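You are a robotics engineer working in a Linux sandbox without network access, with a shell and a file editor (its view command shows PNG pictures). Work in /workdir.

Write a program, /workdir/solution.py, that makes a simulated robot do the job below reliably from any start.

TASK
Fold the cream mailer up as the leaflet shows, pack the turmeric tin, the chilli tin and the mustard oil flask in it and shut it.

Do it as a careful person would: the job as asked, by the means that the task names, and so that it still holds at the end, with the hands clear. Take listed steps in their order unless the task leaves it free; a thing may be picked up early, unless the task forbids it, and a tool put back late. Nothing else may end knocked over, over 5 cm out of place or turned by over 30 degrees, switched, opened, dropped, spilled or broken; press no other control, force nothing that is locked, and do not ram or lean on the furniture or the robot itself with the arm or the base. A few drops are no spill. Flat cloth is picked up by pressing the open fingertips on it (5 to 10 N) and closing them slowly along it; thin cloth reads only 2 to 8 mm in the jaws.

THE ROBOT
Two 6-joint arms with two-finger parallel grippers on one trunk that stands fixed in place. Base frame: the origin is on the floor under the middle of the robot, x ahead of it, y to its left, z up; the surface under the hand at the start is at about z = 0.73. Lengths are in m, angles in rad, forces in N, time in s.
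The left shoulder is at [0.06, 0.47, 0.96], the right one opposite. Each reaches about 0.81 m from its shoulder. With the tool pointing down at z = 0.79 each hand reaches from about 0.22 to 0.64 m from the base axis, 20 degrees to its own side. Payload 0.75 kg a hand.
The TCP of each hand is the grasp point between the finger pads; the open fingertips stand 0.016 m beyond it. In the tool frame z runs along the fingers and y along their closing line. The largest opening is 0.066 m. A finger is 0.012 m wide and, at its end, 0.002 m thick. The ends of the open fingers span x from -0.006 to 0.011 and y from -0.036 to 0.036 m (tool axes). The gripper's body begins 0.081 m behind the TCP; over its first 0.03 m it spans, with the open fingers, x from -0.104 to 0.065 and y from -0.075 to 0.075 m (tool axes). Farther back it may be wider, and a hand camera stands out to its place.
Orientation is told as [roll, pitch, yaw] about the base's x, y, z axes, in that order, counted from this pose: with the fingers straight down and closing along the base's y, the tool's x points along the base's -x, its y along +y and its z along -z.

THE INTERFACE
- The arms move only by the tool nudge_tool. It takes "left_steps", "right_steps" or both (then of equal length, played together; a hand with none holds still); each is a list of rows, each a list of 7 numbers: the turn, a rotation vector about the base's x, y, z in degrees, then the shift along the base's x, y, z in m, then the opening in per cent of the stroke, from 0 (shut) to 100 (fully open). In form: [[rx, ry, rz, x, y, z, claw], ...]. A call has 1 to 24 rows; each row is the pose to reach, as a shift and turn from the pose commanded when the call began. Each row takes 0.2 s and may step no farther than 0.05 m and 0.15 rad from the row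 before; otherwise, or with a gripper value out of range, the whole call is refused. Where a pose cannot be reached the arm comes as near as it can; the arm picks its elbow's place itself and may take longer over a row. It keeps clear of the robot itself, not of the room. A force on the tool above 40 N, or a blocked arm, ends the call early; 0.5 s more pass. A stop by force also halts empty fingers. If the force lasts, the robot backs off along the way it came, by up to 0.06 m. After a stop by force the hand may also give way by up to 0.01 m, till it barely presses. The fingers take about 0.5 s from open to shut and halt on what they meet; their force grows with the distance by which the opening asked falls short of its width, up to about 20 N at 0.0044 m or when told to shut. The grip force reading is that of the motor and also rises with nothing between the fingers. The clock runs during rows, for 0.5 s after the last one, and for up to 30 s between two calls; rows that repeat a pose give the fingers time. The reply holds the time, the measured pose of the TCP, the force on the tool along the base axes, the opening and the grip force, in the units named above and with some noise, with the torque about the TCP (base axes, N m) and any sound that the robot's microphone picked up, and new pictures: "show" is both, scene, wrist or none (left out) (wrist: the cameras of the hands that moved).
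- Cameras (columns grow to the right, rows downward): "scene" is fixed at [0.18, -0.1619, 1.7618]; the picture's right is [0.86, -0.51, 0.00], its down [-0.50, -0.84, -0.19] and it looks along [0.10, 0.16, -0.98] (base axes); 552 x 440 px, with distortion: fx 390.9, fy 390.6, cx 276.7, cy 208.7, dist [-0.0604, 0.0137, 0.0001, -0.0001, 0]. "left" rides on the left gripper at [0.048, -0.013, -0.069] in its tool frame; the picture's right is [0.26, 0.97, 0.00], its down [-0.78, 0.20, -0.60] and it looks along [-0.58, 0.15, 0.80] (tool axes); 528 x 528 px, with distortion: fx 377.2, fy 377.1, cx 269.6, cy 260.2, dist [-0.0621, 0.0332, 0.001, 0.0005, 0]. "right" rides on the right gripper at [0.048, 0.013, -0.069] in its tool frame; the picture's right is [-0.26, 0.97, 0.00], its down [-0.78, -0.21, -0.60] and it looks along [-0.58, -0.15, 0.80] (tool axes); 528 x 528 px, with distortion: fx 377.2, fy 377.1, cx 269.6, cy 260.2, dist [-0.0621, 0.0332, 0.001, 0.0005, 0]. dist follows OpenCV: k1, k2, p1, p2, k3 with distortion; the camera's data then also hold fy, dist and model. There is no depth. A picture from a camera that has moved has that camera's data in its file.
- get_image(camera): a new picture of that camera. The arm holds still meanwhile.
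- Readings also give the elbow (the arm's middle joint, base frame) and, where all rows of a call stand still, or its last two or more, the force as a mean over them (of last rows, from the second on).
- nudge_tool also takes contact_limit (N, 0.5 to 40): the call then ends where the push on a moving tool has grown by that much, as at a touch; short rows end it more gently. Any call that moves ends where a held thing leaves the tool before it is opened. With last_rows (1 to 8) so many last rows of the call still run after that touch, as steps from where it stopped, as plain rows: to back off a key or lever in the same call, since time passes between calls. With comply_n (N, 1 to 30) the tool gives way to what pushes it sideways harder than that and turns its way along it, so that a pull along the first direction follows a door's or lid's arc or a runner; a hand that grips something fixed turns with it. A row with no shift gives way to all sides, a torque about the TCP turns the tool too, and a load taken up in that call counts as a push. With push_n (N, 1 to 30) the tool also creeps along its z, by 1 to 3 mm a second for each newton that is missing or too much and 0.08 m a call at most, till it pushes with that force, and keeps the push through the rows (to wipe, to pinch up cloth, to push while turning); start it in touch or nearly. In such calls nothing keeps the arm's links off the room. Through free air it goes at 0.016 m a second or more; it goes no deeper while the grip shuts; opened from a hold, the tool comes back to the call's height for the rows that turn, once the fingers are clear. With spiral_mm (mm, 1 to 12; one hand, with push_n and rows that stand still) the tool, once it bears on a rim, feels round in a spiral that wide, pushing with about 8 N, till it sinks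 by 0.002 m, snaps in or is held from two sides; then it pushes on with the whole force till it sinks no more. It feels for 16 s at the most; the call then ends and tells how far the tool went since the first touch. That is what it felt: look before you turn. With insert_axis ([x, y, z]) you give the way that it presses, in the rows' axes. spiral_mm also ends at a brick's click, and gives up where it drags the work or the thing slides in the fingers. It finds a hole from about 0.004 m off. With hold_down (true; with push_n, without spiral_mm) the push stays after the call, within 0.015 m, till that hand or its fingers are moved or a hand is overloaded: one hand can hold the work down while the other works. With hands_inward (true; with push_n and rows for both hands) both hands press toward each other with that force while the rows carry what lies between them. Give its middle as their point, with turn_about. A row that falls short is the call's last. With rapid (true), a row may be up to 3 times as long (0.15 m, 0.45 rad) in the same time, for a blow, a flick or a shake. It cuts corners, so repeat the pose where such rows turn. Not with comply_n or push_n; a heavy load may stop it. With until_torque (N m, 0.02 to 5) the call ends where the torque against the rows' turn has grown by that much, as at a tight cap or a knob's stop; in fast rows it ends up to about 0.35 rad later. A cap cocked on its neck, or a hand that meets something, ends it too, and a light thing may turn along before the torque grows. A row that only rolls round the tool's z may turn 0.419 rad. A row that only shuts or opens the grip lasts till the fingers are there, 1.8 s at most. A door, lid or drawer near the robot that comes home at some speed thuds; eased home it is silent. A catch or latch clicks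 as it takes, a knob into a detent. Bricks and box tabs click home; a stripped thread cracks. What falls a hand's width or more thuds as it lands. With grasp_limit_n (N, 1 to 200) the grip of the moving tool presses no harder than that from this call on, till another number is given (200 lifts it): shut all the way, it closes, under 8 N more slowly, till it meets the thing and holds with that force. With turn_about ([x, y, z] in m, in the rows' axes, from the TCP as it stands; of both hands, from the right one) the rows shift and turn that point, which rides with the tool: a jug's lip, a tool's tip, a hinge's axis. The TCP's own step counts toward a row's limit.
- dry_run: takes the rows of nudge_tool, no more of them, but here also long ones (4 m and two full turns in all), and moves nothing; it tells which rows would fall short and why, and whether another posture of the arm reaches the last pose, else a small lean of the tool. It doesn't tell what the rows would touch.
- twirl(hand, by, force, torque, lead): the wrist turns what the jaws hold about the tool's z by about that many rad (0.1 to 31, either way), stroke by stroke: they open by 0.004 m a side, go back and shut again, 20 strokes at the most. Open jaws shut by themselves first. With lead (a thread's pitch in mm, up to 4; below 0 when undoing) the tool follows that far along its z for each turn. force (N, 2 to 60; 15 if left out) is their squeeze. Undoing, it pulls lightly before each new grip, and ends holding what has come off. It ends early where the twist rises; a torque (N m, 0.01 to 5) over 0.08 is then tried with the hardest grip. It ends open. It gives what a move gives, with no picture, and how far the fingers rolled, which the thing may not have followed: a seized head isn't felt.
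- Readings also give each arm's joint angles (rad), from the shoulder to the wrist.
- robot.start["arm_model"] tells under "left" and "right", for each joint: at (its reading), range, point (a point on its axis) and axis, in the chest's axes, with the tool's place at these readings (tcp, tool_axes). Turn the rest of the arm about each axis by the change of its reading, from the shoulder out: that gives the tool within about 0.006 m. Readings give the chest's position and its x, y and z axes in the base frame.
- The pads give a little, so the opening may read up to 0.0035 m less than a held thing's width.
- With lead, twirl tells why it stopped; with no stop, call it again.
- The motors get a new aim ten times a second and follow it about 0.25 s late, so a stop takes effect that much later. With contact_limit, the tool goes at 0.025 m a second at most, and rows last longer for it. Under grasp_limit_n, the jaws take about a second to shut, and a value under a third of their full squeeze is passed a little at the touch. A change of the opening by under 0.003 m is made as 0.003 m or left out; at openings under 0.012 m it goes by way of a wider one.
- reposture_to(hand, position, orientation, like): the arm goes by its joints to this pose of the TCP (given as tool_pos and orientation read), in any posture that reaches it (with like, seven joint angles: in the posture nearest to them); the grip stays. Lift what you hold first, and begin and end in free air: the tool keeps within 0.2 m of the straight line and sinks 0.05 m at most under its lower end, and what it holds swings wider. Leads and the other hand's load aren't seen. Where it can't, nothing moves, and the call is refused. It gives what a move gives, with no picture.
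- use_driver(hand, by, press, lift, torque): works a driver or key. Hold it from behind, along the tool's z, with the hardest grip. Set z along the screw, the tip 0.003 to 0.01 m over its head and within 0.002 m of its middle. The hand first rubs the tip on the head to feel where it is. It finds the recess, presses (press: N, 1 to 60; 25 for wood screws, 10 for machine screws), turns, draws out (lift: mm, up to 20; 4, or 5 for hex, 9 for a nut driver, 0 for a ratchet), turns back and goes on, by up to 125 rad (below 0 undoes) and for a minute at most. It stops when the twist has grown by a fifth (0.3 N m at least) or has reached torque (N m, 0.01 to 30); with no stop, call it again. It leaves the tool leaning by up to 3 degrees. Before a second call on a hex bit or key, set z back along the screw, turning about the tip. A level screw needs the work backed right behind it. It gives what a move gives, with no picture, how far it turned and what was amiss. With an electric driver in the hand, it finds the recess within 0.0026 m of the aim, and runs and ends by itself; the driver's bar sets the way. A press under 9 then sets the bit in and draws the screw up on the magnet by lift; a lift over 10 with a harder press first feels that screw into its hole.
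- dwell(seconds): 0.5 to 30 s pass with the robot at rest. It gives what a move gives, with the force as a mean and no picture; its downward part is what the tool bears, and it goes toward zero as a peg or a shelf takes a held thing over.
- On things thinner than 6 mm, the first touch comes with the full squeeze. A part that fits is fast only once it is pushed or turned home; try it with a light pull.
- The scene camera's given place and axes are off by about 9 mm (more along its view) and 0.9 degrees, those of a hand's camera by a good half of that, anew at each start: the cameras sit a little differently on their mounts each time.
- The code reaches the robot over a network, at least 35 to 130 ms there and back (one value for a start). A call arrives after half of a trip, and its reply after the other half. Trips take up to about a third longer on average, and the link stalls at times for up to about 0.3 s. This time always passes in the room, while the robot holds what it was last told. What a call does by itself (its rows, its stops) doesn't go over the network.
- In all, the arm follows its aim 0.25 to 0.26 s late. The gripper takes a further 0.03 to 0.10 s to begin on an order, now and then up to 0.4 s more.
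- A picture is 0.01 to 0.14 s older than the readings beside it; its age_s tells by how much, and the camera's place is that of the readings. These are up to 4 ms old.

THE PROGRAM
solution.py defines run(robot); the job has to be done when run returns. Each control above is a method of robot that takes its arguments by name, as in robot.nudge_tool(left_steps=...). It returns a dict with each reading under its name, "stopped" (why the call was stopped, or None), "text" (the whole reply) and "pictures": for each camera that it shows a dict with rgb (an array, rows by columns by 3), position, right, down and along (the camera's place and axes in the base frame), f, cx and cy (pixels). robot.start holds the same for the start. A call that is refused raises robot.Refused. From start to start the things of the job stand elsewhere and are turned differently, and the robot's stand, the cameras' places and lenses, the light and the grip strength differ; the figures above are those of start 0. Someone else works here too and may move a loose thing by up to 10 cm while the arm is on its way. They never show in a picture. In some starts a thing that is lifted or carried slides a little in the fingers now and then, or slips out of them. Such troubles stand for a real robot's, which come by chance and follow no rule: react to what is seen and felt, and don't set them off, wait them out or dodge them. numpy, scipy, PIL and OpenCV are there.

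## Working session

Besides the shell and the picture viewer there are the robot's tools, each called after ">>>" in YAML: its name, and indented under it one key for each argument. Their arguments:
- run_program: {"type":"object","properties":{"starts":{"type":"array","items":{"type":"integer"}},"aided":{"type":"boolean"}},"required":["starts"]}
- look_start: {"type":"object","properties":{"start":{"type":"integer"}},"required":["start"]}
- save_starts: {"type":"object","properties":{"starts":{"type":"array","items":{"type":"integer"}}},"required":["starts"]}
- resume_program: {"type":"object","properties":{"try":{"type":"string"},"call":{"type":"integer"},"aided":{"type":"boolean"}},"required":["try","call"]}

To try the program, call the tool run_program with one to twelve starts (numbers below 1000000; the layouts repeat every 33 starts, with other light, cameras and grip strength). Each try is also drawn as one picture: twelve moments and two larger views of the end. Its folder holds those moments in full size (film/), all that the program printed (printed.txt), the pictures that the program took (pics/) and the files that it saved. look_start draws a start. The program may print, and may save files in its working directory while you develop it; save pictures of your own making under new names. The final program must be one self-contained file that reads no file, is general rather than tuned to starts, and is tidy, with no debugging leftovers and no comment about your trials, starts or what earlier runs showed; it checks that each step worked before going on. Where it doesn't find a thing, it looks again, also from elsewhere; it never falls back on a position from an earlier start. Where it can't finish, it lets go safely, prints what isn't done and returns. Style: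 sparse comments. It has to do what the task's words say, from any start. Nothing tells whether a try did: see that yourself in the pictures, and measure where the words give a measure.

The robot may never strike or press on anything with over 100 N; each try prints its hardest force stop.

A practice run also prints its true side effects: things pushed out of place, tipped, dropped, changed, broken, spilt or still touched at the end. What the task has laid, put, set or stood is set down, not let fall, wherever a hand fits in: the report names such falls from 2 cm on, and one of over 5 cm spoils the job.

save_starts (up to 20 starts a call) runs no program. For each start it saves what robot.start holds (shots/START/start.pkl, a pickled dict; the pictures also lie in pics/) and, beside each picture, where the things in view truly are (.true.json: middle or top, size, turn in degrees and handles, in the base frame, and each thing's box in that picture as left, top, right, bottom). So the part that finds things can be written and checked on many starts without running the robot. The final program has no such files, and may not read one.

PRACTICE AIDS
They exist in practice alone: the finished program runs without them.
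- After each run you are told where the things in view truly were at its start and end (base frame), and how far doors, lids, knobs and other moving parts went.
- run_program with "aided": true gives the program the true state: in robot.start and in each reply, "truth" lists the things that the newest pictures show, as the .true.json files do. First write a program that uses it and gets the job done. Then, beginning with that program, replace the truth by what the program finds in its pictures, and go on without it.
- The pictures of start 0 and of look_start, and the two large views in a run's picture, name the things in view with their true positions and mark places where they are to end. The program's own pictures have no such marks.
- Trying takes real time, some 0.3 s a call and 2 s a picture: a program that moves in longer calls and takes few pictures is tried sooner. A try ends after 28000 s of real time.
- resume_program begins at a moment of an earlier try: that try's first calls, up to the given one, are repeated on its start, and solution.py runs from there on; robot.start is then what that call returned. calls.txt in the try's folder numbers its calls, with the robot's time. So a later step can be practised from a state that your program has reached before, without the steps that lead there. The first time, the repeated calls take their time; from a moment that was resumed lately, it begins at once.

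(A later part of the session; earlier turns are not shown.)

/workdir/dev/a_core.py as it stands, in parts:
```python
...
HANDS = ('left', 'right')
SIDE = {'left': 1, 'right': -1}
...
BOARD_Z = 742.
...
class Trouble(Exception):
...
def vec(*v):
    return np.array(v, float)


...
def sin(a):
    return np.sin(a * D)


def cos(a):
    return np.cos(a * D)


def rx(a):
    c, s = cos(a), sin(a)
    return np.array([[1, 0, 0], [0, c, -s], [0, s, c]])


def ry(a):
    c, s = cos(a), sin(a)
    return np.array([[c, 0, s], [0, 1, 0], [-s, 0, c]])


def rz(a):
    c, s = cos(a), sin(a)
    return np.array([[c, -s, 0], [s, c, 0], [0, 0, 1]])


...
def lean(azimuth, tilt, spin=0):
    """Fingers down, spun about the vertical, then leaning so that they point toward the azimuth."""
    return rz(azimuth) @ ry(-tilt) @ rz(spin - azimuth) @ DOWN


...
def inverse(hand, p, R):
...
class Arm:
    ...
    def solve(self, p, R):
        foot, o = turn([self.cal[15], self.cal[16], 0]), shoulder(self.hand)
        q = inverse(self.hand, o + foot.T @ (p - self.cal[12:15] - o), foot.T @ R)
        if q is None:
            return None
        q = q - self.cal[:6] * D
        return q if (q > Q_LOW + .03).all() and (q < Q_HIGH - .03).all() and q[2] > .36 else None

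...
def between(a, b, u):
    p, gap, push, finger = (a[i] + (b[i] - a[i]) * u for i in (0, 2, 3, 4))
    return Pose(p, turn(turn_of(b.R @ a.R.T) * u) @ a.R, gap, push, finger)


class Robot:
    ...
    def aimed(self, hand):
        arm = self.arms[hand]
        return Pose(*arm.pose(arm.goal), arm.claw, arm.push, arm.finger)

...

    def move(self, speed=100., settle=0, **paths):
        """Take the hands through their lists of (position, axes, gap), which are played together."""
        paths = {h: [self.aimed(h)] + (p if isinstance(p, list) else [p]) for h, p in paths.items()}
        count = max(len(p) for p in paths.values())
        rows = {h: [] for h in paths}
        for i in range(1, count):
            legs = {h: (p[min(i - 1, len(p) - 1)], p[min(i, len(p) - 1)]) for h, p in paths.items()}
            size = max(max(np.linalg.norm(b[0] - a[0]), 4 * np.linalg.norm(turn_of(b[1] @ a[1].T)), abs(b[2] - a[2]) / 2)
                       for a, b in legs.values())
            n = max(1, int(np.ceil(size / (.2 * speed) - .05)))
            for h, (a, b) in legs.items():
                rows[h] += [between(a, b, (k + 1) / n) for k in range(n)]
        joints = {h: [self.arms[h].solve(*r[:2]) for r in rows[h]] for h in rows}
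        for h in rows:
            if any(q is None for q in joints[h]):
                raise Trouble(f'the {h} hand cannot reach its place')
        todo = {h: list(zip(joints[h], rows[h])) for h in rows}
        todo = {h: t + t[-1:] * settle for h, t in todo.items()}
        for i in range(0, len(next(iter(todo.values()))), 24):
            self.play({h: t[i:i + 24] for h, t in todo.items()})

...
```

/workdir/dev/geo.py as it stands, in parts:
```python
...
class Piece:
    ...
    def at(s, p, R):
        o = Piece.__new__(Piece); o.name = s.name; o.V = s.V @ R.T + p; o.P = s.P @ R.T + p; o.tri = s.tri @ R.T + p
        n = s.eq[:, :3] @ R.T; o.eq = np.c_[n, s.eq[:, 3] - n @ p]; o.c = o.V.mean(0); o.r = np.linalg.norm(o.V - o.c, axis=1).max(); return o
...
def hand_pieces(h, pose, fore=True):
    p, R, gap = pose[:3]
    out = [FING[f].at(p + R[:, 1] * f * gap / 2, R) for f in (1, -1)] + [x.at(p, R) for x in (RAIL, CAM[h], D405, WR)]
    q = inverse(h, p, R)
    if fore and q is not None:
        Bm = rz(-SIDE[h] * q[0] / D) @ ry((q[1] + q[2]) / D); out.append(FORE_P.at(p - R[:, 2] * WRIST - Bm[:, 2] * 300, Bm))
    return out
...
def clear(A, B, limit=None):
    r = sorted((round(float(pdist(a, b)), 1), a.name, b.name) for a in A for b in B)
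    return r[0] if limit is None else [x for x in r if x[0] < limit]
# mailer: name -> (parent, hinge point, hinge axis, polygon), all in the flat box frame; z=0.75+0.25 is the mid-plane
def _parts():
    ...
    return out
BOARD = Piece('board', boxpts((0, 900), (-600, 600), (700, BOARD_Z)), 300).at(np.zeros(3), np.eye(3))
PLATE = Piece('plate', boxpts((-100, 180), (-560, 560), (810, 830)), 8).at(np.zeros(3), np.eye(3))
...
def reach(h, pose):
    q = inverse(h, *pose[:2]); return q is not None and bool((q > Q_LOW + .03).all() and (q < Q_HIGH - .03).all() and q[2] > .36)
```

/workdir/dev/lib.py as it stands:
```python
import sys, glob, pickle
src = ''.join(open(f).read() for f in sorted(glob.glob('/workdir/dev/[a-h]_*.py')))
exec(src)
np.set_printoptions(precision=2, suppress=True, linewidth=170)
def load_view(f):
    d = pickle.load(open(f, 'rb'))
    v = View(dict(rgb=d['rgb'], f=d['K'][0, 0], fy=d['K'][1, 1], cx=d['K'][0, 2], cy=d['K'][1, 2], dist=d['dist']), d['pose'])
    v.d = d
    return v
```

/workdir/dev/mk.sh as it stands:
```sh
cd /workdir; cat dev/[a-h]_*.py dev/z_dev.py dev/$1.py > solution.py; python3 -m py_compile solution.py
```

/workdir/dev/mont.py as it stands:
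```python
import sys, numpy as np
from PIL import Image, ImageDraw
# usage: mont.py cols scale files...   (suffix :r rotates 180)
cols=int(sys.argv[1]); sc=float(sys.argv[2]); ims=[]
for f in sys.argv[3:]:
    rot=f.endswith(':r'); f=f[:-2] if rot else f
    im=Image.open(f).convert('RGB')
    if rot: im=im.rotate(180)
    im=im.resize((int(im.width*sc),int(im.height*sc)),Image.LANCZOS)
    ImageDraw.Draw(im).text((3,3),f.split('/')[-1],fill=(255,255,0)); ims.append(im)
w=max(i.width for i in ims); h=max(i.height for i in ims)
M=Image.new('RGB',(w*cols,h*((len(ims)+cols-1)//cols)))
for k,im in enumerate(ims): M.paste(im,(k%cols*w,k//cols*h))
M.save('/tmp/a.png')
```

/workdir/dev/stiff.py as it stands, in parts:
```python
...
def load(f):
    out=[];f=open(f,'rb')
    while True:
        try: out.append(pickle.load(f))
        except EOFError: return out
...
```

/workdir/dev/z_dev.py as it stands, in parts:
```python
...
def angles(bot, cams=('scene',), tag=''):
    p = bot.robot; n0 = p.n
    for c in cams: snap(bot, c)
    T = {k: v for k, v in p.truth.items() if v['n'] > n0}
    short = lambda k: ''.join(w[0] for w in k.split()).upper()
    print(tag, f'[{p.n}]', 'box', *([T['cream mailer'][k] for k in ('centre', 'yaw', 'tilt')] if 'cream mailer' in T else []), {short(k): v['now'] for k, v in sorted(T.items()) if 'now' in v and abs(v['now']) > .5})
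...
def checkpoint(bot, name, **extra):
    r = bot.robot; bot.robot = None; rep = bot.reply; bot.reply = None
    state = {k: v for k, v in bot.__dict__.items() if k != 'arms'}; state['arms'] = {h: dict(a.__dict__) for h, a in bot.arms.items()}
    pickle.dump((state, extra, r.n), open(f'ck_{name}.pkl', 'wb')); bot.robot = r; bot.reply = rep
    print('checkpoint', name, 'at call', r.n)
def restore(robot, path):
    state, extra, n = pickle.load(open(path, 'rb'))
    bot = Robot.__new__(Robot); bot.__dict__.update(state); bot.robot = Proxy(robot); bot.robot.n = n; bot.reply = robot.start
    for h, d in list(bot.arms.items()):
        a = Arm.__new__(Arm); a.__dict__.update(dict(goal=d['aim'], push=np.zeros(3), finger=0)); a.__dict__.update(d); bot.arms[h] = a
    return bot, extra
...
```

```bash
cd /workdir/dev && cat > c_box.py <<'EOF'


# ---------------------------------------------------------------- the mailer

Panel = namedtuple('Panel', 'parent pivot axis outline')


def panels():
    """The blank's panels as they lie flat, with x toward the lid."""
    def both(half):
        return half + [(x, -y) for x, y in half[::-1]]

    found = {
        'base': Panel(None, None, None, both([(-51, 91), (51, 91)])),
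        'front': Panel('base', (-51, 0), (0, 1, 0), both([(-103.1, 88), (-51, 88)])),
        'back': Panel('base', (51, 0), (0, -1, 0), both([(51, 88), (103, 88)])),
        'lid': Panel('back', (103, 0), (0, -1, 0), both([(103, 82.5), (203, 82.5)])),
        'tuck': Panel('lid', (203, 0), (0, -1, 0),
                      both([(203, 78.7), (231.9, 78.8), (239.5, 75.6), (246.5, 69.8), (249.4, 60.3)]))}
    ear = [(53.1, 88), (53.6, 132), (57.1, 135.5), (85.7, 135.5), (100.2, 110.4), (101.6, 88)]
    wing = [(105.2, 82.5), (107.6, 93.9), (116.3, 105.2), (129, 115.9), (147.4, 126.8), (183.3, 126.8), (198.9, 82.5)]
    for hand, s in SIDE.items():
        for name, parent, pivot, outline in (
                ('front ear', 'front', 88, [(-x, y) for x, y in ear]),
                ('back ear', 'back', 88, ear),
                ('wing', 'lid', 82.5, wing),
                ('outer', 'base', 91, [(-52, 91), (-52, 143), (52, 143), (52, 91)]),
                ('top', f'{hand} outer', 143, [(-50, 143), (-50, 148), (50, 148), (50, 143)]),
                ('inner', f'{hand} top', 148, [(-49, 148), (-46, 198.4), (46, 198.4), (49, 148)])):
            found[f'{hand} {name}'] = Panel(parent, (0, pivot * s), (s, 0, 0), [(x, y * s) for x, y in outline])
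    return found


PANELS = panels()


class Box:
    """Where the mailer lies (x, y, yaw) and how far each of its creases is folded."""

    def __init__(self, place):
        self.place = vec(*place)
        self.folds = dict.fromkeys(list(PANELS)[1:], 0.)

    def frames(self):
        found = {'base': (vec(*self.place[:2], BOARD_Z), rz(self.place[2]))}
        for name, fold in self.folds.items():
            parent, pivot, axis, _ = PANELS[name]
            (p, R), o, T = found[parent], vec(*pivot, 1), rx(fold * axis[0]) if axis[0] else ry(fold * axis[1])
            found[name] = p + R @ (o - T @ o), R @ T
        return found

    def point(self, x, y, z):
        return rz(self.place[2]) @ vec(x, y, z) + [*self.place[:2], BOARD_Z]

    def local(self, hand, p):
        return (p - self.point(0, 0, 0)) @ rz(self.place[2]) * [1, SIDE[hand], 1]

    def pose(self, hand, tip, angles, gap=0., finger=0, push=(0, 0, 0)):
        """A hand's pose told in the mailer's frame as for the left hand; the right hand's is its mirror image."""
        s, R = SIDE[hand], rz(self.place[2])
        mirror = vec(1, s, 1)
        return at(self.point(*(mirror * tip)), R @ lean(angles[0] * s, angles[1], angles[2] * s), gap, finger * s,
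                  R @ (mirror * push))
EOF
python3 - <<'EOF'
s=open('/workdir/dev/geo.py').read()
a=s.index("# mailer: name ->"); b=s.index("BOARD = Piece")
s=s[:a]+'''PARTS = PANELS
PANEL_P = {k: Piece(k, np.array([(x, y, z) for x, y in v.outline for z in (.25, 1.75)]), 3) for k, v in PANELS.items()}
SHORT = {'FW': 'front', 'BW': 'back', 'L': 'lid', 'TF': 'tuck'}
for _h in HANDS:
    for _a, _b in dict(FE='front ear', BE='back ear', OW='outer', WT='top', IW='inner', LW='wing').items(): SHORT[_h[0].upper() + _a] = _h + ' ' + _b
def mk(place, **ang):
    b = Box(place)
    for k, v in ang.items(): b.folds[SHORT[k]] = v
    return b
def box_pieces(box): return [PANEL_P[k].at(*f) for k, f in box.frames().items()]
'''+s[b:]
s+='''
def named(h, ps):
    for p in ps: p.name = h[0].upper() + ':' + p.name
    return ps
def check(box, limit=6, tag='', **hands):
    HP = {h: named(h, hand_pieces(h, p)) for h, p in hands.items()}; BP = box_pieces(box); out = []
    for h in HP:
        out += clear(HP[h], BP + [PLATE], limit)
        z = [(round(p.V[:, 2].min() - BOARD_Z, 1), p.name, 'board') for p in HP[h][2:]]; out += [x for x in z if x[0] < limit]
        if not reach(h, hands[h]): out.append((-99, h, 'UNREACH'))
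    if len(HP) == 2: out += clear(HP['left'], HP['right'], limit + 10)
    qs = ' '.join(h[0].upper() + str(inverse(h, *p[:2])[2:].round(1)) if inverse(h, *p[:2]) is not None else '-' for h, p in hands.items())
    print(tag, qs, '; '.join(f'{d:.0f} {a}/{b}' for d, a, b in sorted(out)))
    return sum(HP.values(), []) + BP
'''
open('/workdir/dev/geo.py','w').write(s)
EOF
cat > /tmp/p1.py <<'EOF'
exec(open('/workdir/dev/lib.py').read()); exec(open('/workdir/dev/geo.py').read())
import pickle
L=pickle.load(open('/workdir/dev/layouts.pkl','rb'))
for i,l in (L.items() if isinstance(L,dict) else enumerate(L)): print(i, l)
b=mk((348,-20,0))
for spin in (-135,-90,-45,0,45,90,135,180,225):
    p=b.pose('left',(0,50,50),(0,0,spin)); print(spin, inverse('left',*p[:2]))
EOF
python3 /tmp/p1.py
```

```text
0 {'m': array([348., -20.]), 't': [-11, 299], 'c': [120, 303], 'f': [34, -323], 'fy': 34.0}
1 {'m': array([348., -20.]), 't': [-12, 266], 'c': [180, 293], 'f': [57, -370], 'fy': 63.0}
2 {'m': array([ 398., -120.]), 't': [36, 258], 'c': [238, 299], 'f': [48, -263], 'fy': -20.0}
3 {'m': array([298., -70.]), 't': [15, 245], 'c': [114, 190], 'f': [139, -252], 'fy': -148.0}
4 {'m': array([298., -70.]), 't': [70, 336], 'c': [186, 201], 'f': [72, -257], 'fy': 8.0}
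5 {'m': array([ 348., -120.]), 't': [14, 344], 'c': [130, 179], 'f': [79, -381], 'fy': 145.0}
6 {'m': array([398., -20.]), 't': [85, 256], 'c': [193, 276], 'f': [43, -280], 'fy': -21.0}
7 {'m': array([398., -20.]), 't': [65, 287], 'c': [218, 248], 'f': [32, -342], 'fy': 120.0}
8 {'m': array([348., -70.]), 't': [-2, 255], 'c': [142, 183], 'f': [40, -300], 'fy': -95.0}
9 {'m': array([348., -20.]), 't': [31, 385], 'c': [161, 321], 'f': [1, -286], 'fy': 153.0}
10 {'m': array([348., -20.]), 't': [-56, 290], 'c': [103, 217], 'f': [91, -180], 'fy': 11.0}
11 {'m': array([298., -20.]), 't': [-11, 262], 'c': [163, 184], 'f': [54, -368], 'fy': -15.0}
12 {'m': array([348., -20.]), 't': [54, 233], 'c': [211, 250], 'f': [119, -191], 'fy': 143.0}
13 {'m': array([ 348., -120.]), 't': [-22, 310], 'c': [204, 342], 'f': [5, -267], 'fy': -80.0}
14 {'m': array([ 398., -120.]), 't': [19, 312], 'c': [173, 162], 'f': [34, -266], 'fy': 90.0}
15 {'m': array([348., -20.]), 't': [-67, 236], 'c': [212, 187], 'f': [-9, -298], 'fy': 38.0}
16 {'m': array([348., -20.]), 't': [7, 251], 'c': [221, 182], 'f': [2, -244], 'fy': -26.0}
17 {'m': array([348., -70.]), 't': [35, 250], 'c': [224, 234], 'f': [116, -349], 'fy': -33.0}
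18 {'m': array([348., -20.]), 't': [95, 282], 'c': [210, 272], 'f': [39, -293], 'fy': -52.0}
19 {'m': array([348., -20.]), 't': [-21, 257], 'c': [163, 324], 'f': [1, -318], 'fy': -7.0}
20 {'m': array([398., -20.]), 't': [0, 371], 'c': [179, 291], 'f': [58, -300], 'fy': 46.0}
21 {'m': array([ 348., -120.]), 't': [47, 347], 'c': [124, 248], 'f': [112, -242], 'fy': 57.0}
22 {'m': array([248., -20.]), 't': [31, 333], 'c': [200, 199], 'f': [109, -190], 'fy': -162.0}
23 {'m': array([348., -20.]), 't': [19, 317], 'c': [150, 348], 'f': [133, -356], 'fy': 80.0}
24 {'m': array([398., -20.]), 't': [-9, 256], 'c': [142, 208], 'f': [66, -333], 'fy': 121.0}
25 {'m': array([348., -20.]), 't': [-12, 362], 'c': [179, 196], 'f': [-16, -238], 'fy': 46.0}
26 {'m': array([348., -70.]), 't': [8, 379], 'c': [212, 328], 'f': [-3, -313], 'fy': 79.0}
27 {'m': array([348., -20.]), 't': [45, 342], 'c': [159, 166], 'f': [112, -255], 'fy': -24.0}
28 {'m': array([348., -70.]), 't': [-49, 270], 'c': [117, 255], 'f': [-28, -226], 'fy': 10.0}
29 {'m': array([298., -70.]), 't': [-17, 243], 'c': [123, 312], 'f': [119, -228], 'fy': -99.0}
30 {'m': array([348., -20.]), 't': [20, 322], 'c': [187, 229], 'f': [46, -340], 'fy': -34.0}
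31 {'m': array([351., -48.]), 't': [-12, 322], 'c': [124, 329], 'f': [145, -296], 'fy': -1.0}
32 {'m': array([398., -20.]), 't': [37, 348], 'c': [172, 168], 'f': [61, -312], 'fy': -117.0}
-135 [ 1.    0.78  1.22 -0.    1.14 -1.36]
-90 [ 0.99  0.79  1.2  -0.    1.15 -0.58]
-45 [ 0.99  0.79  1.2  -0.    1.15  0.2 ]
0 [ 0.99  0.78  1.21 -0.    1.15  0.99]
45 [ 0.98  0.78  1.23 -0.    1.14  1.77]
90 [ 0.99  0.77  1.24 -0.    1.13  2.56]
135 [ 0.99  0.77  1.24 -0.    1.13 -2.93]
180 [ 1.    0.77  1.23 -0.    1.14 -2.14]
225 [ 1.    0.78  1.22 -0.    1.14 -1.36]
```

```bash
cd /workdir/dev && python3 - <<'EOF'
s=open('c_box.py').read()
a=s.index("    def pose(self, hand, tip")
s=s[:a]+'''    def pose(self, hand, tip, slant, gap=0., finger=0, push=(0, 0, 0)):
        """A hand's pose in the mailer's frame, told as for the left hand; the right hand's is its mirror image.

        slant is how far the fingers point off the vertical toward x and toward y, and their spin.
        """
        s, R = SIDE[hand], rz(self.place[2])
        mirror = vec(1, s, 1)
        axes = lean(np.arctan2(slant[1] * s, slant[0]) / D, np.hypot(slant[0], slant[1]), slant[2] * s)
        return at(self.point(*(mirror * tip)), R @ axes, gap, finger * s, R @ (mirror * push))
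'''
open('c_box.py','w').write(s)
s=open('a_core.py').read()
s=s.replace('''    def move(self, speed=100.''','''    def swing(self, hand, pose):
        """The way to a pose by the joints, which takes the wrist round on the side that is free."""
        arm = self.arms[hand]
        q = arm.solve(*pose[:2])
        if q is None:
            raise Trouble(f'the {hand} hand cannot reach its place')
        n = int(np.ceil(np.abs(q - arm.goal).max() / .5 + .01))
        start = self.aimed(hand)
        return [between(start, pose, u)._replace(R=arm.pose(arm.goal + (q - arm.goal) * u)[1])
                for u in np.arange(1, n + 1) / n]

    def move(self, speed=100.''')
open('a_core.py','w').write(s)
EOF
cat > /tmp/p2.py <<'EOF'
exec(open('/workdir/dev/lib.py').read()); exec(open('/workdir/dev/geo.py').read())
for place in ((348,-20,0),(398,-20,0),(398,-120,0),(298,-70,0)):
    print('=====',place)
    for th in (0,30,60,80):
        b=mk(place,BW=th)
        check(b,tag=f'BW1 {th}',left=b.pose('left',(0,10,2),(0,-35,-180)), right=b.pose('right',(52+144*cos(th),93,max(0,144*sin(th)-12)),(-2.8+.33*15,-1-.94*15,109.5),66,-1))
place=(348,-20,0)
print('FW')
for th,Y,gap in ((0,25,66),(30,25,66),(60,35,66),(90,50,50),(120,55,30),(150,55,30),(165,55,30)):
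    b=mk(place,BW=40,FW=th)
    tip=(-52-52*cos(th),Y,max(0,52*sin(th)-8)) if th<=90 else (-51-42*cos(th)-sin(th),Y,1+42*sin(th)-cos(th))
    check(b,tag=f'FW {th}',left=b.pose('left',(25,15,2),(0,-38,-180)), right=b.pose('right',tip,(2,0,90),gap,1))
print('BW2')
for th,r,y in ((40,144,93),(70,144,93),(90,135,90),(110,120,80),(130,95,65),(150,70,55)):
    b=mk(place,BW=th,FW=90)
    tip=(53+r*cos(th),y,r*sin(th)-12) if th<90 else (51+r*cos(th)+3*sin(th),y,1+r*sin(th)-cos(th))
    check(b,tag=f'BW2 {th}',left=b.pose('left',(-12,140,2),(0,-40,-180)), right=b.pose('right',tip,(-5,-10,90),0,0))
EOF
python3 /tmp/p2.py
```

```text
===== (348, -20, 0)
BW1 0 L[ 1.6  1.   0.4 -3.1] R[1.1 0.2 0.9 2.4] -99 left/UNREACH; -1 L:f-1/base; 0 L:f+1/base; 0 R:f-1/lid; 1 R:f+1/right wing; 5 R:f-1/right wing; 5 R:f+1/lid
BW1 30 L[ 1.6  1.   0.4 -3.1] R[1.2 0.2 1.  2.4] -99 left/UNREACH; -1 L:f-1/base; 0 L:f+1/base; 1 R:f+1/right wing; 4 R:f+1/lid
BW1 60 L[ 1.6  1.   0.4 -3.1] R[1.4 0.2 1.  2.5] -99 left/UNREACH; -1 L:f-1/base; -1 R:f+1/right wing; 0 L:f+1/base; 4 R:f+1/lid
BW1 80 L[ 1.6  1.   0.4 -3.1] R[1.6 0.2 0.9 2.6] -99 left/UNREACH; -1 R:f+1/right wing; -1 L:cam/left wing; -1 L:cam/lid; -1 L:f-1/base; 0 L:f+1/base; 2 L:cam/back; 4 R:f+1/lid; 5 R:f+1/tuck
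===== (398, -20, 0)
BW1 0 L[ 1.5  0.9  0.5 -3. ] R[0.8 0.2 1.1 2.4] -1 L:f-1/base; 0 L:f+1/base; 0 R:f-1/lid; 1 R:f+1/right wing; 5 R:f-1/right wing; 5 R:f+1/lid
BW1 30 L[ 1.5  0.9  0.5 -3. ] R[0.9 0.2 1.1 2.4] -1 L:f-1/base; 0 L:f+1/base; 1 R:f+1/right wing; 4 R:f+1/lid
BW1 60 L[ 1.5  0.9  0.5 -3. ] R[1.2 0.2 1.1 2.5] -1 L:f-1/base; -1 R:f+1/right wing; 0 L:f+1/base; 4 R:f+1/lid
BW1 80 L[ 1.5  0.9  0.5 -3. ] R[1.4 0.2 1.  2.5] -1 R:f+1/right wing; -1 L:cam/left wing; -1 L:cam/lid; -1 L:f-1/base; 0 L:f+1/base; 2 L:cam/back; 4 R:f+1/lid; 5 R:f+1/tuck
===== (398, -120, 0)
BW1 0 L[ 0.9  0.6  0.7 -2.6] R[1.2 0.3 0.9 2.2] -1 L:f-1/base; 0 L:f+1/base; 0 R:f-1/lid; 1 R:f+1/right wing; 5 R:f-1/right wing; 5 R:f+1/lid
BW1 30 L[ 0.9  0.6  0.7 -2.6] R[1.3 0.3 1.  2.2] -1 L:f-1/base; 0 L:f+1/base; 1 R:f+1/right wing; 4 R:f+1/lid
BW1 60 L[ 0.9  0.6  0.7 -2.6] R[1.5 0.3 1.  2.2] -1 L:f-1/base; -1 R:f+1/right wing; 0 L:f+1/base; 4 R:f+1/lid
BW1 80 L[ 0.9  0.6  0.7 -2.6] R[1.7 0.3 0.9 2.3] -1 R:f+1/right wing; -1 L:cam/left wing; -1 L:cam/lid; -1 L:f-1/base; 0 L:f+1/base; 2 L:cam/back; 4 R:f+1/lid; 5 R:f+1/tuck
===== (298, -70, 0)
BW1 0 L[ 1.6  0.9  0.4 -2.8] R[1.6 0.3 0.7 2.3] -1 L:f-1/base; 0 L:f+1/base; 0 R:f-1/lid; 1 R:f+1/right wing; 5 R:f-1/right wing; 5 R:f+1/lid
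BW1 30 L[ 1.6  0.9  0.4 -2.8] R[1.6 0.3 0.8 2.3] -1 L:f-1/base; 0 L:f+1/base; 1 R:f+1/right wing; 4 R:f+1/lid
BW1 60 L[ 1.6  0.9  0.4 -2.8] R[1.8 0.2 0.8 2.4] -1 L:f-1/base; -1 R:f+1/right wing; 0 L:f+1/base; 4 R:f+1/lid
BW1 80 L[ 1.6  0.9  0.4 -2.8] R[1.9 0.2 0.8 2.5] -1 R:f+1/right wing; -1 L:cam/left wing; -1 L:cam/lid; -1 L:f-1/base; 0 L:f+1/base; 2 L:cam/back; 4 R:f+1/lid; 5 R:f+1/tuck
FW
FW 0 L[1.6 1.1 0.5 3.1] R[ 1.6 -0.   0.9  2.7] -99 left/UNREACH; -1 L:f-1/base; 0 L:f+1/base; 1 R:f+1/base; 1 R:f-1/front; 7 L:rail/R:rail
FW 30 L[1.6 1.1 0.5 3.1] R[ 1.5 -0.   0.9  2.7] -99 left/UNREACH; -1 L:f-1/base; 0 L:f+1/base; 1 R:f-1/front; 12 L:rail/R:rail
FW 60 L[1.6 1.1 0.5 3.1] R[ 1.5 -0.   1.   2.6] -99 left/UNREACH; -1 L:f-1/base; 0 L:f+1/base; 1 R:f-1/front; 12 L:rail/R:cam
FW 90 L[1.6 1.1 0.5 3.1] R[ 1.5 -0.   1.   2.6] -99 left/UNREACH; -1 L:f-1/base; 0 L:f+1/base; 0 R:f-1/front; 6 L:rail/R:cam
FW 120 L[1.6 1.1 0.5 3.1] R[ 1.5 -0.   0.9  2.6] -99 left/UNREACH; -1 L:f-1/base; 0 L:f+1/base; 0 R:f-1/front; 5 L:rail/R:cam
FW 150 L[1.6 1.1 0.5 3.1] R[ 1.5 -0.   0.9  2.5] -99 left/UNREACH; -1 L:f-1/base; 0 L:f+1/base; 0 R:f-1/front; 2 L:rail/R:cam; 5 L:f-1/front
FW 165 L[1.6 1.1 0.5 3.1] R[ 1.5 -0.   0.9  2.5] -99 left/UNREACH; -1 L:f-1/base; 0 L:f+1/base; 0 R:f-1/front; 2 L:rail/R:cam
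BW2
BW2 40 L[2.1 1.6 0.5 2.3] R[0.9 0.2 1.3 2.1] -3 R:f-1/right wing; -1 L:f-1/left outer; 0 L:f-1/left top; 0 L:f+1/left outer; 1 R:f+1/right wing; 2 L:f+1/left top; 2 L:f-1/left inner; 2 R:f+1/lid; 2 R:f-1/lid; 3 R:f+1/tuck; 5 L:f+1/left inner; 5 R:f-1/tuck
BW2 70 L[2.1 1.6 0.5 2.3] R[1.2 0.2 1.2 2.2] -3 R:f-1/right wing; -1 L:f-1/left outer; 0 L:f-1/left top; 0 L:f+1/left outer; 0 R:f+1/tuck; 2 R:f+1/lid; 2 R:f+1/right wing; 2 R:f-1/lid; 2 L:f+1/left top; 2 L:f-1/left inner; 3 R:f-1/tuck; 5 L:f+1/left inner
BW2 90 L[2.1 1.6 0.5 2.3] R[1.4 0.2 1.2 2.2] -2 R:f-1/right wing; -2 R:f-1/tuck; -1 L:f-1/left outer; -0 R:f-1/lid; 0 L:f-1/left top; 0 L:f+1/left outer; 2 R:f+1/right wing; 2 L:f+1/left top; 2 L:f-1/left inner; 2 R:f+1/lid; 4 R:f+1/tuck; 5 L:f+1/left inner
BW2 110 L[2.1 1.6 0.5 2.3] R[1.6 0.2 1.1 2.3] -1 L:f-1/left outer; 0 L:f-1/left top; 0 R:f-1/right wing; 0 L:f+1/left outer; 0 R:f-1/lid; 2 R:f+1/right wing; 2 R:f+1/lid; 2 L:f+1/left top; 2 L:f-1/left inner; 3 R:f-1/tuck; 5 L:f+1/left inner
BW2 130 L[2.1 1.6 0.5 2.3] R[1.6 0.2 0.9 2.3] -1 L:f-1/left outer; -0 R:f-1/lid; 0 L:f-1/left top; 0 L:f+1/left outer; 1 R:f+1/lid; 2 L:f+1/left top; 2 L:f-1/left inner; 5 L:f+1/left inner; 5 R:f-1/right wing
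BW2 150 L[2.1 1.6 0.5 2.3] R[1.6 0.2 0.9 2.3] -1 R:f-1/lid; -1 L:f-1/left outer; 0 L:f-1/left top; -0 R:f+1/lid; 0 L:f+1/left outer; 2 L:f+1/left top; 2 L:f-1/left inner; 5 L:f+1/left inner
```

```bash
cd /workdir/dev && python3 - <<'EOF'
s=open('geo.py').read()
s=s.replace("""    print(tag, qs, '; '.join(f'{d:.0f} {a}/{b}' for d, a, b in sorted(out)))""","""    flat = {k for k, f in box.frames().items() if f[1][2, 2] > .999}
    out = [o for o in out if not (o[1][2:3] == 'f' and o[2] in flat)]
    print(tag, qs, '; '.join(f'{d:.0f} {a}/{b}' for d, a, b in sorted(out)))""")
open('geo.py','w').write(s)
EOF
cat > /tmp/p2.py <<'EOF'
exec(open('/workdir/dev/lib.py').read()); exec(open('/workdir/dev/geo.py').read())
for place in ((348,-20,0),(398,-120,0),(298,-70,0)):
    print('=====',place)
    for th in (0,60,80):
        b=mk(place,BW=th)
        check(b,tag=f'BW1 {th}',left=b.pose('left',(-20,10,2),(0,-30,90)), right=b.pose('right',(52+144*cos(th),93,max(0,144*sin(th)-12)),(-2.8+.33*15,-1-.94*15,109.5),66,-1))
for place in ((348,-20,0),(398,-120,0)):
  print('FW')
  for th,Y,gap in ((0,25,66),(30,25,66),(60,40,66),(90,55,50),(120,60,30),(150,62,30),(165,62,30)):
    b=mk(place,BW=40,FW=th)
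    tip=(-52-52*cos(th),Y,max(0,52*sin(th)-8)) if th<=90 else (-51-42*cos(th)-sin(th),Y,1+42*sin(th)-cos(th))
    check(b,tag=f'FW {th}',left=b.pose('left',(25,30,2),(0,-36,90)), right=b.pose('right',tip,(2,0,90),gap,1))
  print('BW2')
  for th,r,y in ((40,144,93),(90,135,90),(130,95,65),(150,70,55)):
    b=mk(place,BW=th,FW=90)
    tip=(53+r*cos(th),y,r*sin(th)-12) if th<90 else (51+r*cos(th)+3*sin(th),y,1+r*sin(th)-cos(th))
    check(b,tag=f'BW2 {th}',left=b.pose('left',(-12,135,2),(0,-36,90)), right=b.pose('right',tip,(-5,-10,90),0,0))
EOF
python3 /tmp/p2.py
```

```text
===== (348, -20, 0)
BW1 0 L[1.6 0.7 0.4 1.9] R[1.1 0.2 0.9 2.4] 
BW1 60 L[1.6 0.7 0.4 1.9] R[1.4 0.2 1.  2.5] -1 R:f+1/right wing; 4 R:f+1/lid
BW1 80 L[1.6 0.7 0.4 1.9] R[1.6 0.2 0.9 2.6] -1 R:f+1/right wing; 4 R:f+1/lid; 5 R:f+1/tuck
===== (398, -120, 0)
BW1 0 L[0.9 0.4 0.8 2.3] R[1.2 0.3 0.9 2.2] 
BW1 60 L[0.9 0.4 0.8 2.3] R[1.5 0.3 1.  2.2] -1 R:f+1/right wing; 4 R:f+1/lid
BW1 80 L[0.9 0.4 0.8 2.3] R[1.7 0.3 0.9 2.3] -1 R:f+1/right wing; 4 R:f+1/lid; 5 R:f+1/tuck
===== (298, -70, 0)
BW1 0 L[1.5 0.6 0.4 2.2] R[1.6 0.3 0.7 2.3] 
BW1 60 L[1.5 0.6 0.4 2.2] R[1.8 0.2 0.8 2.4] -1 R:f+1/right wing; 4 R:f+1/lid
BW1 80 L[1.5 0.6 0.4 2.2] R[1.9 0.2 0.8 2.5] -1 R:f+1/right wing; 4 R:f+1/lid; 5 R:f+1/tuck
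FW
FW 0 L[1.6 1.  0.5 1.5] R[ 1.6 -0.   0.9  2.7] 
FW 30 L[1.6 1.  0.5 1.5] R[ 1.5 -0.   0.9  2.7] 1 R:f-1/front
FW 60 L[1.6 1.  0.5 1.5] R[ 1.6 -0.   0.9  2.6] 1 R:f-1/front
FW 90 L[1.6 1.  0.5 1.5] R[ 1.6 -0.   0.9  2.6] 0 R:f-1/front; 5 L:rail/left front ear
FW 120 L[1.6 1.  0.5 1.5] R[ 1.6 -0.   0.9  2.6] 0 R:f-1/front
FW 150 L[1.6 1.  0.5 1.5] R[ 1.5 -0.   0.9  2.5] 0 R:f-1/front
FW 165 L[1.6 1.  0.5 1.5] R[ 1.5 -0.   0.9  2.5] 0 R:f-1/front
BW2
BW2 40 L[2.1 1.4 0.5 0.9] R[0.9 0.2 1.3 2.1] -3 R:f-1/right wing; 1 R:f+1/right wing; 2 R:f+1/lid; 2 R:f-1/lid; 3 R:f+1/tuck; 5 R:f-1/tuck
BW2 90 L[2.1 1.4 0.5 0.9] R[1.4 0.2 1.2 2.2] -2 R:f-1/right wing; -2 R:f-1/tuck; -0 R:f-1/lid; 2 R:f+1/right wing; 2 R:f+1/lid; 4 R:f+1/tuck
BW2 130 L[2.1 1.4 0.5 0.9] R[1.6 0.2 0.9 2.3] -0 R:f-1/lid; 1 R:f+1/lid; 5 R:f-1/right wing
BW2 150 L[2.1 1.4 0.5 0.9] R[1.6 0.2 0.9 2.3] -1 R:f-1/lid; -0 R:f+1/lid
FW
FW 0 L[0.9 0.6 0.7 2. ] R[ 1.8 -0.   0.7  2.5] 
FW 30 L[0.9 0.6 0.7 2. ] R[ 1.8 -0.   0.8  2.5] 1 R:f-1/front
FW 60 L[0.9 0.6 0.7 2. ] R[ 1.8 -0.   0.8  2.4] 1 R:f-1/front
FW 90 L[0.9 0.6 0.7 2. ] R[ 1.8 -0.   0.8  2.4] 0 R:f-1/front; 5 L:rail/left front ear
FW 120 L[0.9 0.6 0.7 2. ] R[ 1.8 -0.   0.8  2.3] 0 R:f-1/front
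FW 150 L[0.9 0.6 0.7 2. ] R[ 1.7 -0.   0.8  2.3] 0 R:f-1/front
FW 165 L[0.9 0.6 0.7 2. ] R[ 1.7 -0.   0.8  2.3] 0 R:f-1/front
BW2
BW2 40 L[1.6 1.  0.5 1.5] R[0.9 0.2 1.4 1.9] -3 R:f-1/right wing; 1 R:f+1/right wing; 2 R:f+1/lid; 2 R:f-1/lid; 3 R:f+1/tuck; 5 R:f-1/tuck
BW2 90 L[1.6 1.  0.5 1.5] R[1.5 0.2 1.2 2. ] -2 R:f-1/right wing; -2 R:f-1/tuck; -0 R:f-1/lid; 2 R:f+1/right wing; 2 R:f+1/lid; 4 R:f+1/tuck
BW2 130 L[1.6 1.  0.5 1.5] R[1.8 0.2 0.9 2. ] -0 R:f-1/lid; 1 R:f+1/lid; 5 R:f-1/right wing
BW2 150 L[1.6 1.  0.5 1.5] R[1.7 0.3 0.8 2. ] -1 R:f-1/lid; -0 R:f+1/lid
```

```bash
cd /workdir/dev && cat >> z_dev.py <<'EOF'
def where(bot, box, h, f=0): return box.local(h, tip(bot, h, f * SIDE[h])).round(1)
def true_box(bot, cams=('scene',)):
    angles(bot, cams); t = bot.robot.truth['cream mailer']; return vec(1000 * t['centre'][0], 1000 * t['centre'][1], (t['yaw'] + 180) % 180 - 90)
EOF
cat > e9.py <<'EOF'
def run(robot):
    bot, ex = restore(robot, '/workdir/runs/006_start0/ck_cal.pkl'); box = Box(ex['place']); P = box.pose
    W, H = 'right', 'left'
    def st(tag, f=0): print(tag, 'W', where(bot, box, W, f), bot.arms[W].force, 'H', where(bot, box, H), bot.arms[H].force, end=' '); angles(bot, [W])
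    hold = lambda z, push=(0, 0, 0): P(H, (-20, 10, z), (0, -30, 90), push=push)
    S = (2.2, -15, 109.5); n = vec(.943, .332, 0)
    def T(th, out=0, lip=0, F=0, down=0):
        rad = vec(cos(th), 0, sin(th))
        return P(W, vec(51, 93, -lip) + rad * 144.2 + n * out, S, 66, -1, -F * (rad * .943 + [0, .332, 0]) + [0, 0, -down] + (1.2 * vec(-sin(th), 0, cos(th)) if th else 0))
    bot.move(speed=150, **{H: bot.swing(H, hold(60)), W: bot.swing(W, T(0, 7, -50))})
    bot.move(speed=80, **{H: [hold(8), hold(2, (0, 0, -15))], W: [T(0, 7, -6), T(0, 7, 0, 0, 3)]})
    bot.move(speed=25, settle=1, **{W: [T(0, 0, 0, 0, 3), T(0, 0, 0, 2, 3), T(0, 0, 0, 4, 3)], H: [hold(2, (0, 0, -15)), hold(2, (2.5, 0, -15))]}); st('engaged', -1)
    bot.move(speed=100, settle=1, **{W: [T(0, 0, -1, 4, 0), T(10, F=4), T(20, F=4), T(30, F=4)]}); st('30', -1)
    bot.move(speed=100, settle=1, **{W: [T(30, 15), T(15, 12, 0)], H: hold(2, (0, 0, -15))}); st('released', -1)
    bot.move(speed=100, **{W: [T(0, 8, -4), T(0, 3, -1)]})
    bot.move(speed=100, settle=1, **{W: [T(0, 0, -1, 2), T(6, 0, 10, 3)] + [T(a, 0, 12, 3) for a in (15, 28, 40)]}); st('40', -1)
    bot.move(speed=120, settle=1, **{W: [T(a, 0, 12, 1) for a in (53, 66, 78)]}); st('78', -1)
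    bot.move(speed=150, settle=1, **{W: [T(a, 0, 12) for a in (66, 53, 40)] + [T(30, 20, 0)]}); st('released', -1)
    bot.move(speed=150, **{W: [P(W, (200, 150, 90), S, 66, -1), P(W, (60, 170, 90), (2, 0, 90), 66, 1)], H: [hold(15), P(H, (25, 30, 15), (0, -36, 90))]})
    angles(bot)
    checkpoint(bot, 'a', place=box.place)
    hold = lambda z, push=(0, 0, 0): P(H, (25, 30, z), (0, -36, 90), push=push)
    def T(th, out=0, lip=0, F=0, down=0, y=20):
        rad = vec(-cos(th), 0, sin(th))
        return P(W, vec(-51 - out, y, -lip) + rad * 52.1, (2, 0, 90), 66, 1, -F * rad + [0, 0, -down] + (3 * vec(sin(th), 0, cos(th)) if th else 0))
    bot.move(speed=150, **{W: [T(0, 7, -50)]})
    bot.move(speed=80, **{H: [hold(8), hold(2, (0, 0, -20))], W: [T(0, 7, -6), T(0, 7, 0, 0, 3)]})
    bot.move(speed=25, settle=1, **{W: [T(0, 0, 0, 0, 3), T(0, 0, 0, 3, 3), T(0, 0, 0, 6, 3), T(0, 0, 0, 9, 3)], H: [hold(2, (-f, 0, -20)) for f in (0, 2, 4, 6)]}); st('engaged', 1)
    bot.move(speed=60, settle=1, **{W: [T(0, 0, -1, 9, 0), T(12, F=9), T(24, F=9), T(32, F=7)]}); st('32', 1)
    bot.move(speed=60, settle=1, **{W: [T(32, 0), T(30, 12), T(0, 6, -3)], H: hold(2, (0, 0, -20))}); st('released', 1)
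    bot.move(speed=40, settle=1, **{W: [T(0, 0, -1, 0), T(0, -1, -1, 3), T(8, 0, 5, 6)] + [T(a, 0, 8, 6) for a in (20, 32)] + [T(45, 0, 9, 3)], H: [hold(2, (-f, 0, -20)) for f in (0, 2, 4, 4, 4, 2)]}); st('45', 1)
    face = lambda a, y, gap: P(W, (-51 - 42 * cos(a) - sin(a), y, 1 + 42 * sin(a) - cos(a)), (2, 0, 90), gap, 1, 4 * vec(sin(a), 0, cos(a)))
    bot.move(speed=60, settle=1, **{W: [T(60, 0, 9, 0, y=30), T(75, 0, 10, y=35), face(90, 40, 50), face(110, 45, 40), face(130, 45, 30), face(150, 45, 30), face(165, 45, 30)]}); st('165', 1)
    bot.robot.dwell(seconds=3)
    bot.move(speed=80, settle=1, **{W: [face(a, 45, 30)._replace(push=np.zeros(3)) for a in (140, 115, 90, 75)] + [P(W, (-68, 45, 80), (2, 0, 90), 30, 1)]}); st('released', 1)
    angles(bot)
    checkpoint(bot, 'b', place=box.place)
EOF
sh mk.sh e9
```

```text
(no output)
```

>>> resume_program:
  try: "006_start0"
  call: 33
  aided: true

```text
start 0: the program ran to its end; ended at 88 s after 33 calls; force stops 0; side effects: kit box is still touched; picture: runs/026_start0/film.png
truly, at the start (base frame, m): cream mailer middle [0.348, -0.02, 0.743], turned -90.0 degrees; turmeric tin middle [0.337, 0.279, 0.755], turned 24.0 degrees; cream mailer inside top [0.352, -0.02, 0.744], turned -90.0 degrees; chilli tin middle [0.468, 0.283, 0.755], turned 62.0 degrees; mustard oil flask middle [0.382, -0.343, 0.752], turned 34.0 degrees; cream mailer left inner wall middle [0.348, 0.153, 0.743], turned to -0.0 degrees (shut 90.0, open 0.0); cream mailer left wall top middle [0.348, 0.125, 0.743], turned to -0.0 degrees (shut 90.0, open 0.0); cream mailer left outer wall middle [0.348, 0.097, 0.743], turned to 0.0 degrees (shut 90.0, open 0.0); cream mailer right outer wall middle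 [0.348, -0.137, 0.743], turned to 0.0 degrees (shut 90.0, open 0.0); cream mailer left front ear middle [0.273, 0.09, 0.743], turned to -0.0 degrees (shut 90.0, open 0.0); cream mailer right wall top middle [0.348, -0.165, 0.743], turned to -0.0 degrees (shut 90.0, open 0.0); cream mailer right front ear middle [0.273, -0.13, 0.743], turned to -0.0 degrees (shut 90.0, open 0.0); cream mailer right inner wall middle [0.348, -0.193, 0.743], turned to -0.0 degrees (shut 90.0, open 0.0); cream mailer right back ear middle [0.423, -0.13, 0.743], turned to 0.0 degrees (shut 90.0, open 0.0); cream mailer left back ear middle [0.423, 0.09, 0.743], turned to 0.0 degrees (shut 90.0, open 0.0); cream mailer front wall middle [0.271, -0.02, 0.743], turned to 0.0 degrees (shut 90.0, open 0.0)
truly, at the end (base frame, m): cream mailer middle [0.348, -0.02, 0.743], turned -90.0 degrees; turmeric tin middle [0.337, 0.279, 0.755], turned 24.0 degrees; chilli tin middle [0.468, 0.283, 0.755], turned 62.0 degrees; mustard oil flask middle [0.382, -0.343, 0.752], turned 34.0 degrees; blue styling board middle [0.413, -0.02, 0.736], turned -90.0 degrees; cream mailer back wall middle [0.425, -0.02, 0.745], turned to 3.5 degrees (shut 90.0, open 0.0); cream mailer left outer wall middle [0.348, 0.097, 0.743], turned to 0.0 degrees (shut 90.0, open 0.0); cream mailer front wall middle [0.297, -0.02, 0.769], turned to 90.8 degrees (shut 90.0, open 0.0); cream mailer left back ear middle [0.423, 0.091, 0.744], turned to 0.0 degrees (shut 90.0, open 0.0); cream mailer right front ear middle [0.284, -0.126, 0.768], turned to -37.2 degrees (shut 90.0, open 0.0); cream mailer left front ear middle [0.284, 0.086, 0.768], turned to -37.2 degrees (shut 90.0, open 0.0); cream mailer right outer wall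 middle [0.349, -0.137, 0.743], turned to 0.0 degrees (shut 90.0, open 0.0); cream mailer left inner wall middle [0.347, 0.153, 0.743], turned to -0.0 degrees (shut 90.0, open 0.0); cream mailer lid middle [0.501, -0.019, 0.75], turned to 0.5 degrees (shut 90.0, open 0.0); cream mailer left lid wing middle [0.502, 0.082, 0.75], turned to -0.0 degrees (shut 90.0, open 0.0); cream mailer right wall top middle [0.349, -0.165, 0.743], turned to -0.0 degrees (shut 90.0, open 0.0)
truly, parts that move: cream mailer left inner wall turns from 90 (shut) to 0 (open) degrees: -0 at the start, -0 to -0 on the way, -0 at the end; cream mailer left wall top turns from 90 (shut) to 0 (open) degrees: -0 at the start, -0 to -0 on the way, -0 at the end; cream mailer left outer wall turns from 90 (shut) to 0 (open) degrees: 0 at the start, 0 to 0.1 on the way, 0 at the end; cream mailer right outer wall turns from 90 (shut) to 0 (open) degrees: 0 at the start, 0 to 0.1 on the way, 0 at the end; cream mailer left front ear turns from 90 (shut) to 0 (open) degrees: -0 at the start, -72.3 to -0 on the way, -37.2 at the end; cream mailer right wall top turns from 90 (shut) to 0 (open) degrees: -0 at the start, -0 to -0 on the way, -0 at the end; cream mailer right front ear turns from 90 (shut) to 0 (open) degrees: -0 at the start, -72.3 to -0 on the way, -37.2 at the end; cream mailer right inner wall turns from 90 (shut) to 0 (open) degrees: -0 at the start, -0 to -0 on the way, -0 at the end
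engaged W [196.2  93.7   2.3] [ 6.1 -0.7  4. ] H [-22.9  12.8   4.8] [-9.8  8.4 22.9]  [37] box [0.348, -0.02, 0.743] -90.0 0 {}
30 W [176.1  93.8  72. ] [ 8.4  1.4 -1.6] H [-22.6  12.5   5.1] [-8.2  7.9 22. ]  [39] box [0.348, -0.02, 0.743] -90.0 0 {'BW': 19.6, 'L': 15.1, 'RLW': 7.3}
released W [203.   96.   42.6] [-5.1 -3.1  1.5] H [-22.3  12.3   5. ] [-2.4  5.5 26.4]  [41] box [0.348, -0.02, 0.743] -90.0 0 {'BW': 1.9, 'L': -0.8}
40 W [155.8  88.4  77.3] [ 4.5  4.3 -1.7] H [-22.8  12.    5.1] [-1.6  2.8 24.1]  [44] box [0.348, -0.021, 0.743] -90.0 0 {'BW': 4.1, 'L': 0.8}
78 W [ 79.2  92.2 126.9] [4.4 3.9 0.2] H [-22.8  12.    5.1] [-1.1  4.6 25.5]  [46] box [0.348, -0.021, 0.743] -90.0 0 {'BW': 4.1}
released W [193.6  98.1  74.3] [-5.1 -4.3  0.6] H [-22.6  11.6   5.2] [-1.6  3.6 24.1]  [48] box [0.348, -0.021, 0.743] -90.0 0 {'BW': 4.1, 'L': 0.8}
 [50] box [0.349, -0.021, 0.747] -90.0 4 {'BW': 4.0, 'L': 0.8}
checkpoint a at call 50
engaged W [-101.3   20.2    0.6] [-13.   -5.3  -1.2] H [25.8 30.1  5.8] [12.8 -6.5 25.3]  [54] box [0.348, -0.02, 0.743] -90.0 0 {'BW': 3.5}
32 W [-93.7  20.5  27.9] [-9.3 -1.  -1.2] H [25.7 30.4  5.5] [13.4 -6.9 25.8]  [56] box [0.348, -0.02, 0.743] -90.0 0 {'BW': 3.5, 'FW': 32.1}
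released W [-109.1   19.1    4.2] [0.  0.7 1.5] H [25.2 30.7  5.3] [-0.7 -1.5 13.6]  [58] box [0.348, -0.02, 0.743] -90.0 0 {'BW': 3.5, 'FW': 10.1}
45 W [-87.1  19.   29.6] [-4.5  0.6 -0.8] H [25.5 30.7  5.6] [ 3.8 -2.6 15.3]  [60] box [0.348, -0.02, 0.743] -90.0 0 {'BW': 3.5, 'FW': 44.4}
165 W [-11.7  44.   22.4] [-6.2 -8.4 15. ] H [25.8 31.3  5.4] [ 3.9 -5.9 15.9]  [62] box [0.348, -0.02, 0.743] -90.0 0 {'BW': 3.5, 'FW': 152.3, 'LFE': -28.5, 'RFE': -28.5}
released W [-69.   45.   79.3] [-0.1  0.8 -3.4] H [25.6 31.2  6.1] [ 3.4 -3.6 18. ]  [65] box [0.348, -0.02, 0.743] -90.0 0 {'BW': 3.5, 'FW': 90.8, 'LFE': -37.2, 'RFE': -37.2}
 [66] box [0.348, -0.02, 0.743] -90.0 0 {'BW': 3.5, 'FW': 90.8, 'LFE': -37.2, 'RFE': -37.2}
checkpoint b at call 66
```

```bash
cd /workdir && ls runs/026_start0/pics runs/026_start0/film && python3 dev/mont.py 3 1 runs/026_start0/pics/041_right.png runs/026_start0/pics/044_right.png runs/026_start0/pics/062_right.png runs/026_start0/pics/065_right.png runs/026_start0/pics/066_scene.png
```

```text
runs/026_start0/film:
00_45s.png
01_51s.png
02_57s.png
03_57s.png
04_64s.png
05_68s.png
06_73s.png
07_79s.png
08_85s.png
09_85s.png
10_88s.png
11_88s.png

runs/026_start0/pics:
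047_right.json
047_right.png
050_right.json
050_right.png
052_right.json
052_right.png
055_right.json
055_right.png
058_right.json
058_right.png
060_right.json
060_right.png
062_scene.json
062_scene.png
067_right.json
067_right.png
069_right.json
069_right.png
071_right.json
071_right.png
074_right.json
074_right.png
076_right.json
076_right.png
080_right.json
080_right.png
081_scene.json
081_scene.pngTraceback (most recent call last):
  File "/workdir/dev/mont.py", line 7, in <module>
    im=Image.open(f).convert('RGB')
       ~~~~~~~~~~^^^
    fp = builtins.open(filename, "rb")
FileNotFoundError: [Errno 2] No such file or directory: 'runs/026_start0/pics/041_right.png'
```

View /tmp/a.png

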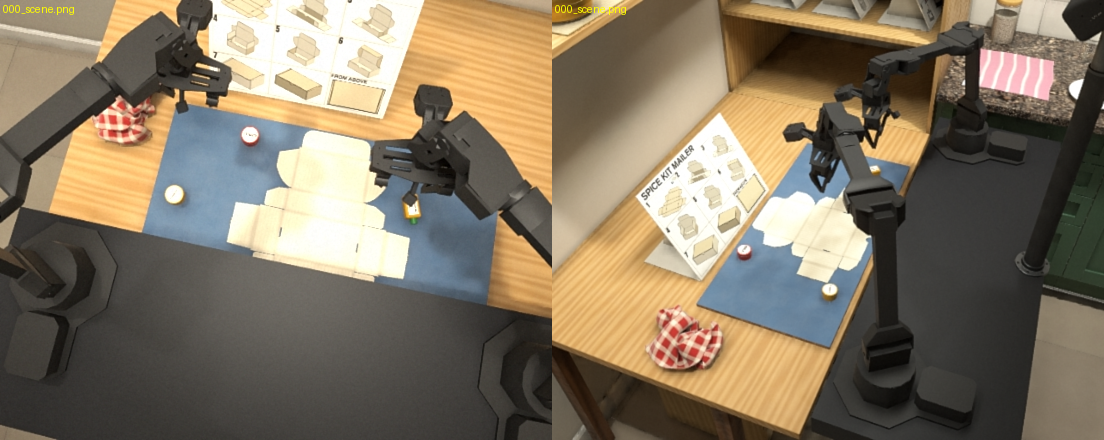

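```bash
cd /workdir && python3 dev/mont.py 3 1 runs/026_start0/pics/052_right.png runs/026_start0/pics/055_right.png runs/026_start0/pics/076_right.png runs/026_start0/pics/080_right.png runs/026_start0/pics/081_scene.png; tail -40 runs/026_start0/calls.txt | cut -c1-150
```

```text
27 38.9 s nudge_tool
28 39.0 s get_image
29 42.6 s nudge_tool
30 42.6 s get_image
31 44.8 s nudge_tool
32 44.8 s get_image
33 47.6 s nudge_tool
34 51.5 s nudge_tool
35 53.0 s nudge_tool
36 54.6 s nudge_tool
37 54.6 s get_image
38 56.8 s nudge_tool
39 56.9 s get_image
40 58.2 s nudge_tool
41 58.3 s get_image
42 59.5 s nudge_tool
43 61.6 s nudge_tool
44 61.6 s get_image
45 63.6 s nudge_tool
46 63.6 s get_image
47 65.8 s nudge_tool
48 65.8 s get_image
49 67.6 s nudge_tool
50 67.7 s get_image
51 69.8 s nudge_tool
52 71.4 s nudge_tool
53 73.1 s nudge_tool
54 73.2 s get_image
55 74.7 s nudge_tool
56 74.8 s get_image
57 76.6 s nudge_tool
58 76.6 s get_image
59 79.0 s nudge_tool
60 79.0 s get_image
61 81.8 s nudge_tool
62 81.8 s get_image
63 85.4 s dwell
64 88.1 s nudge_tool
65 88.2 s get_image
66 88.2 s get_image
```

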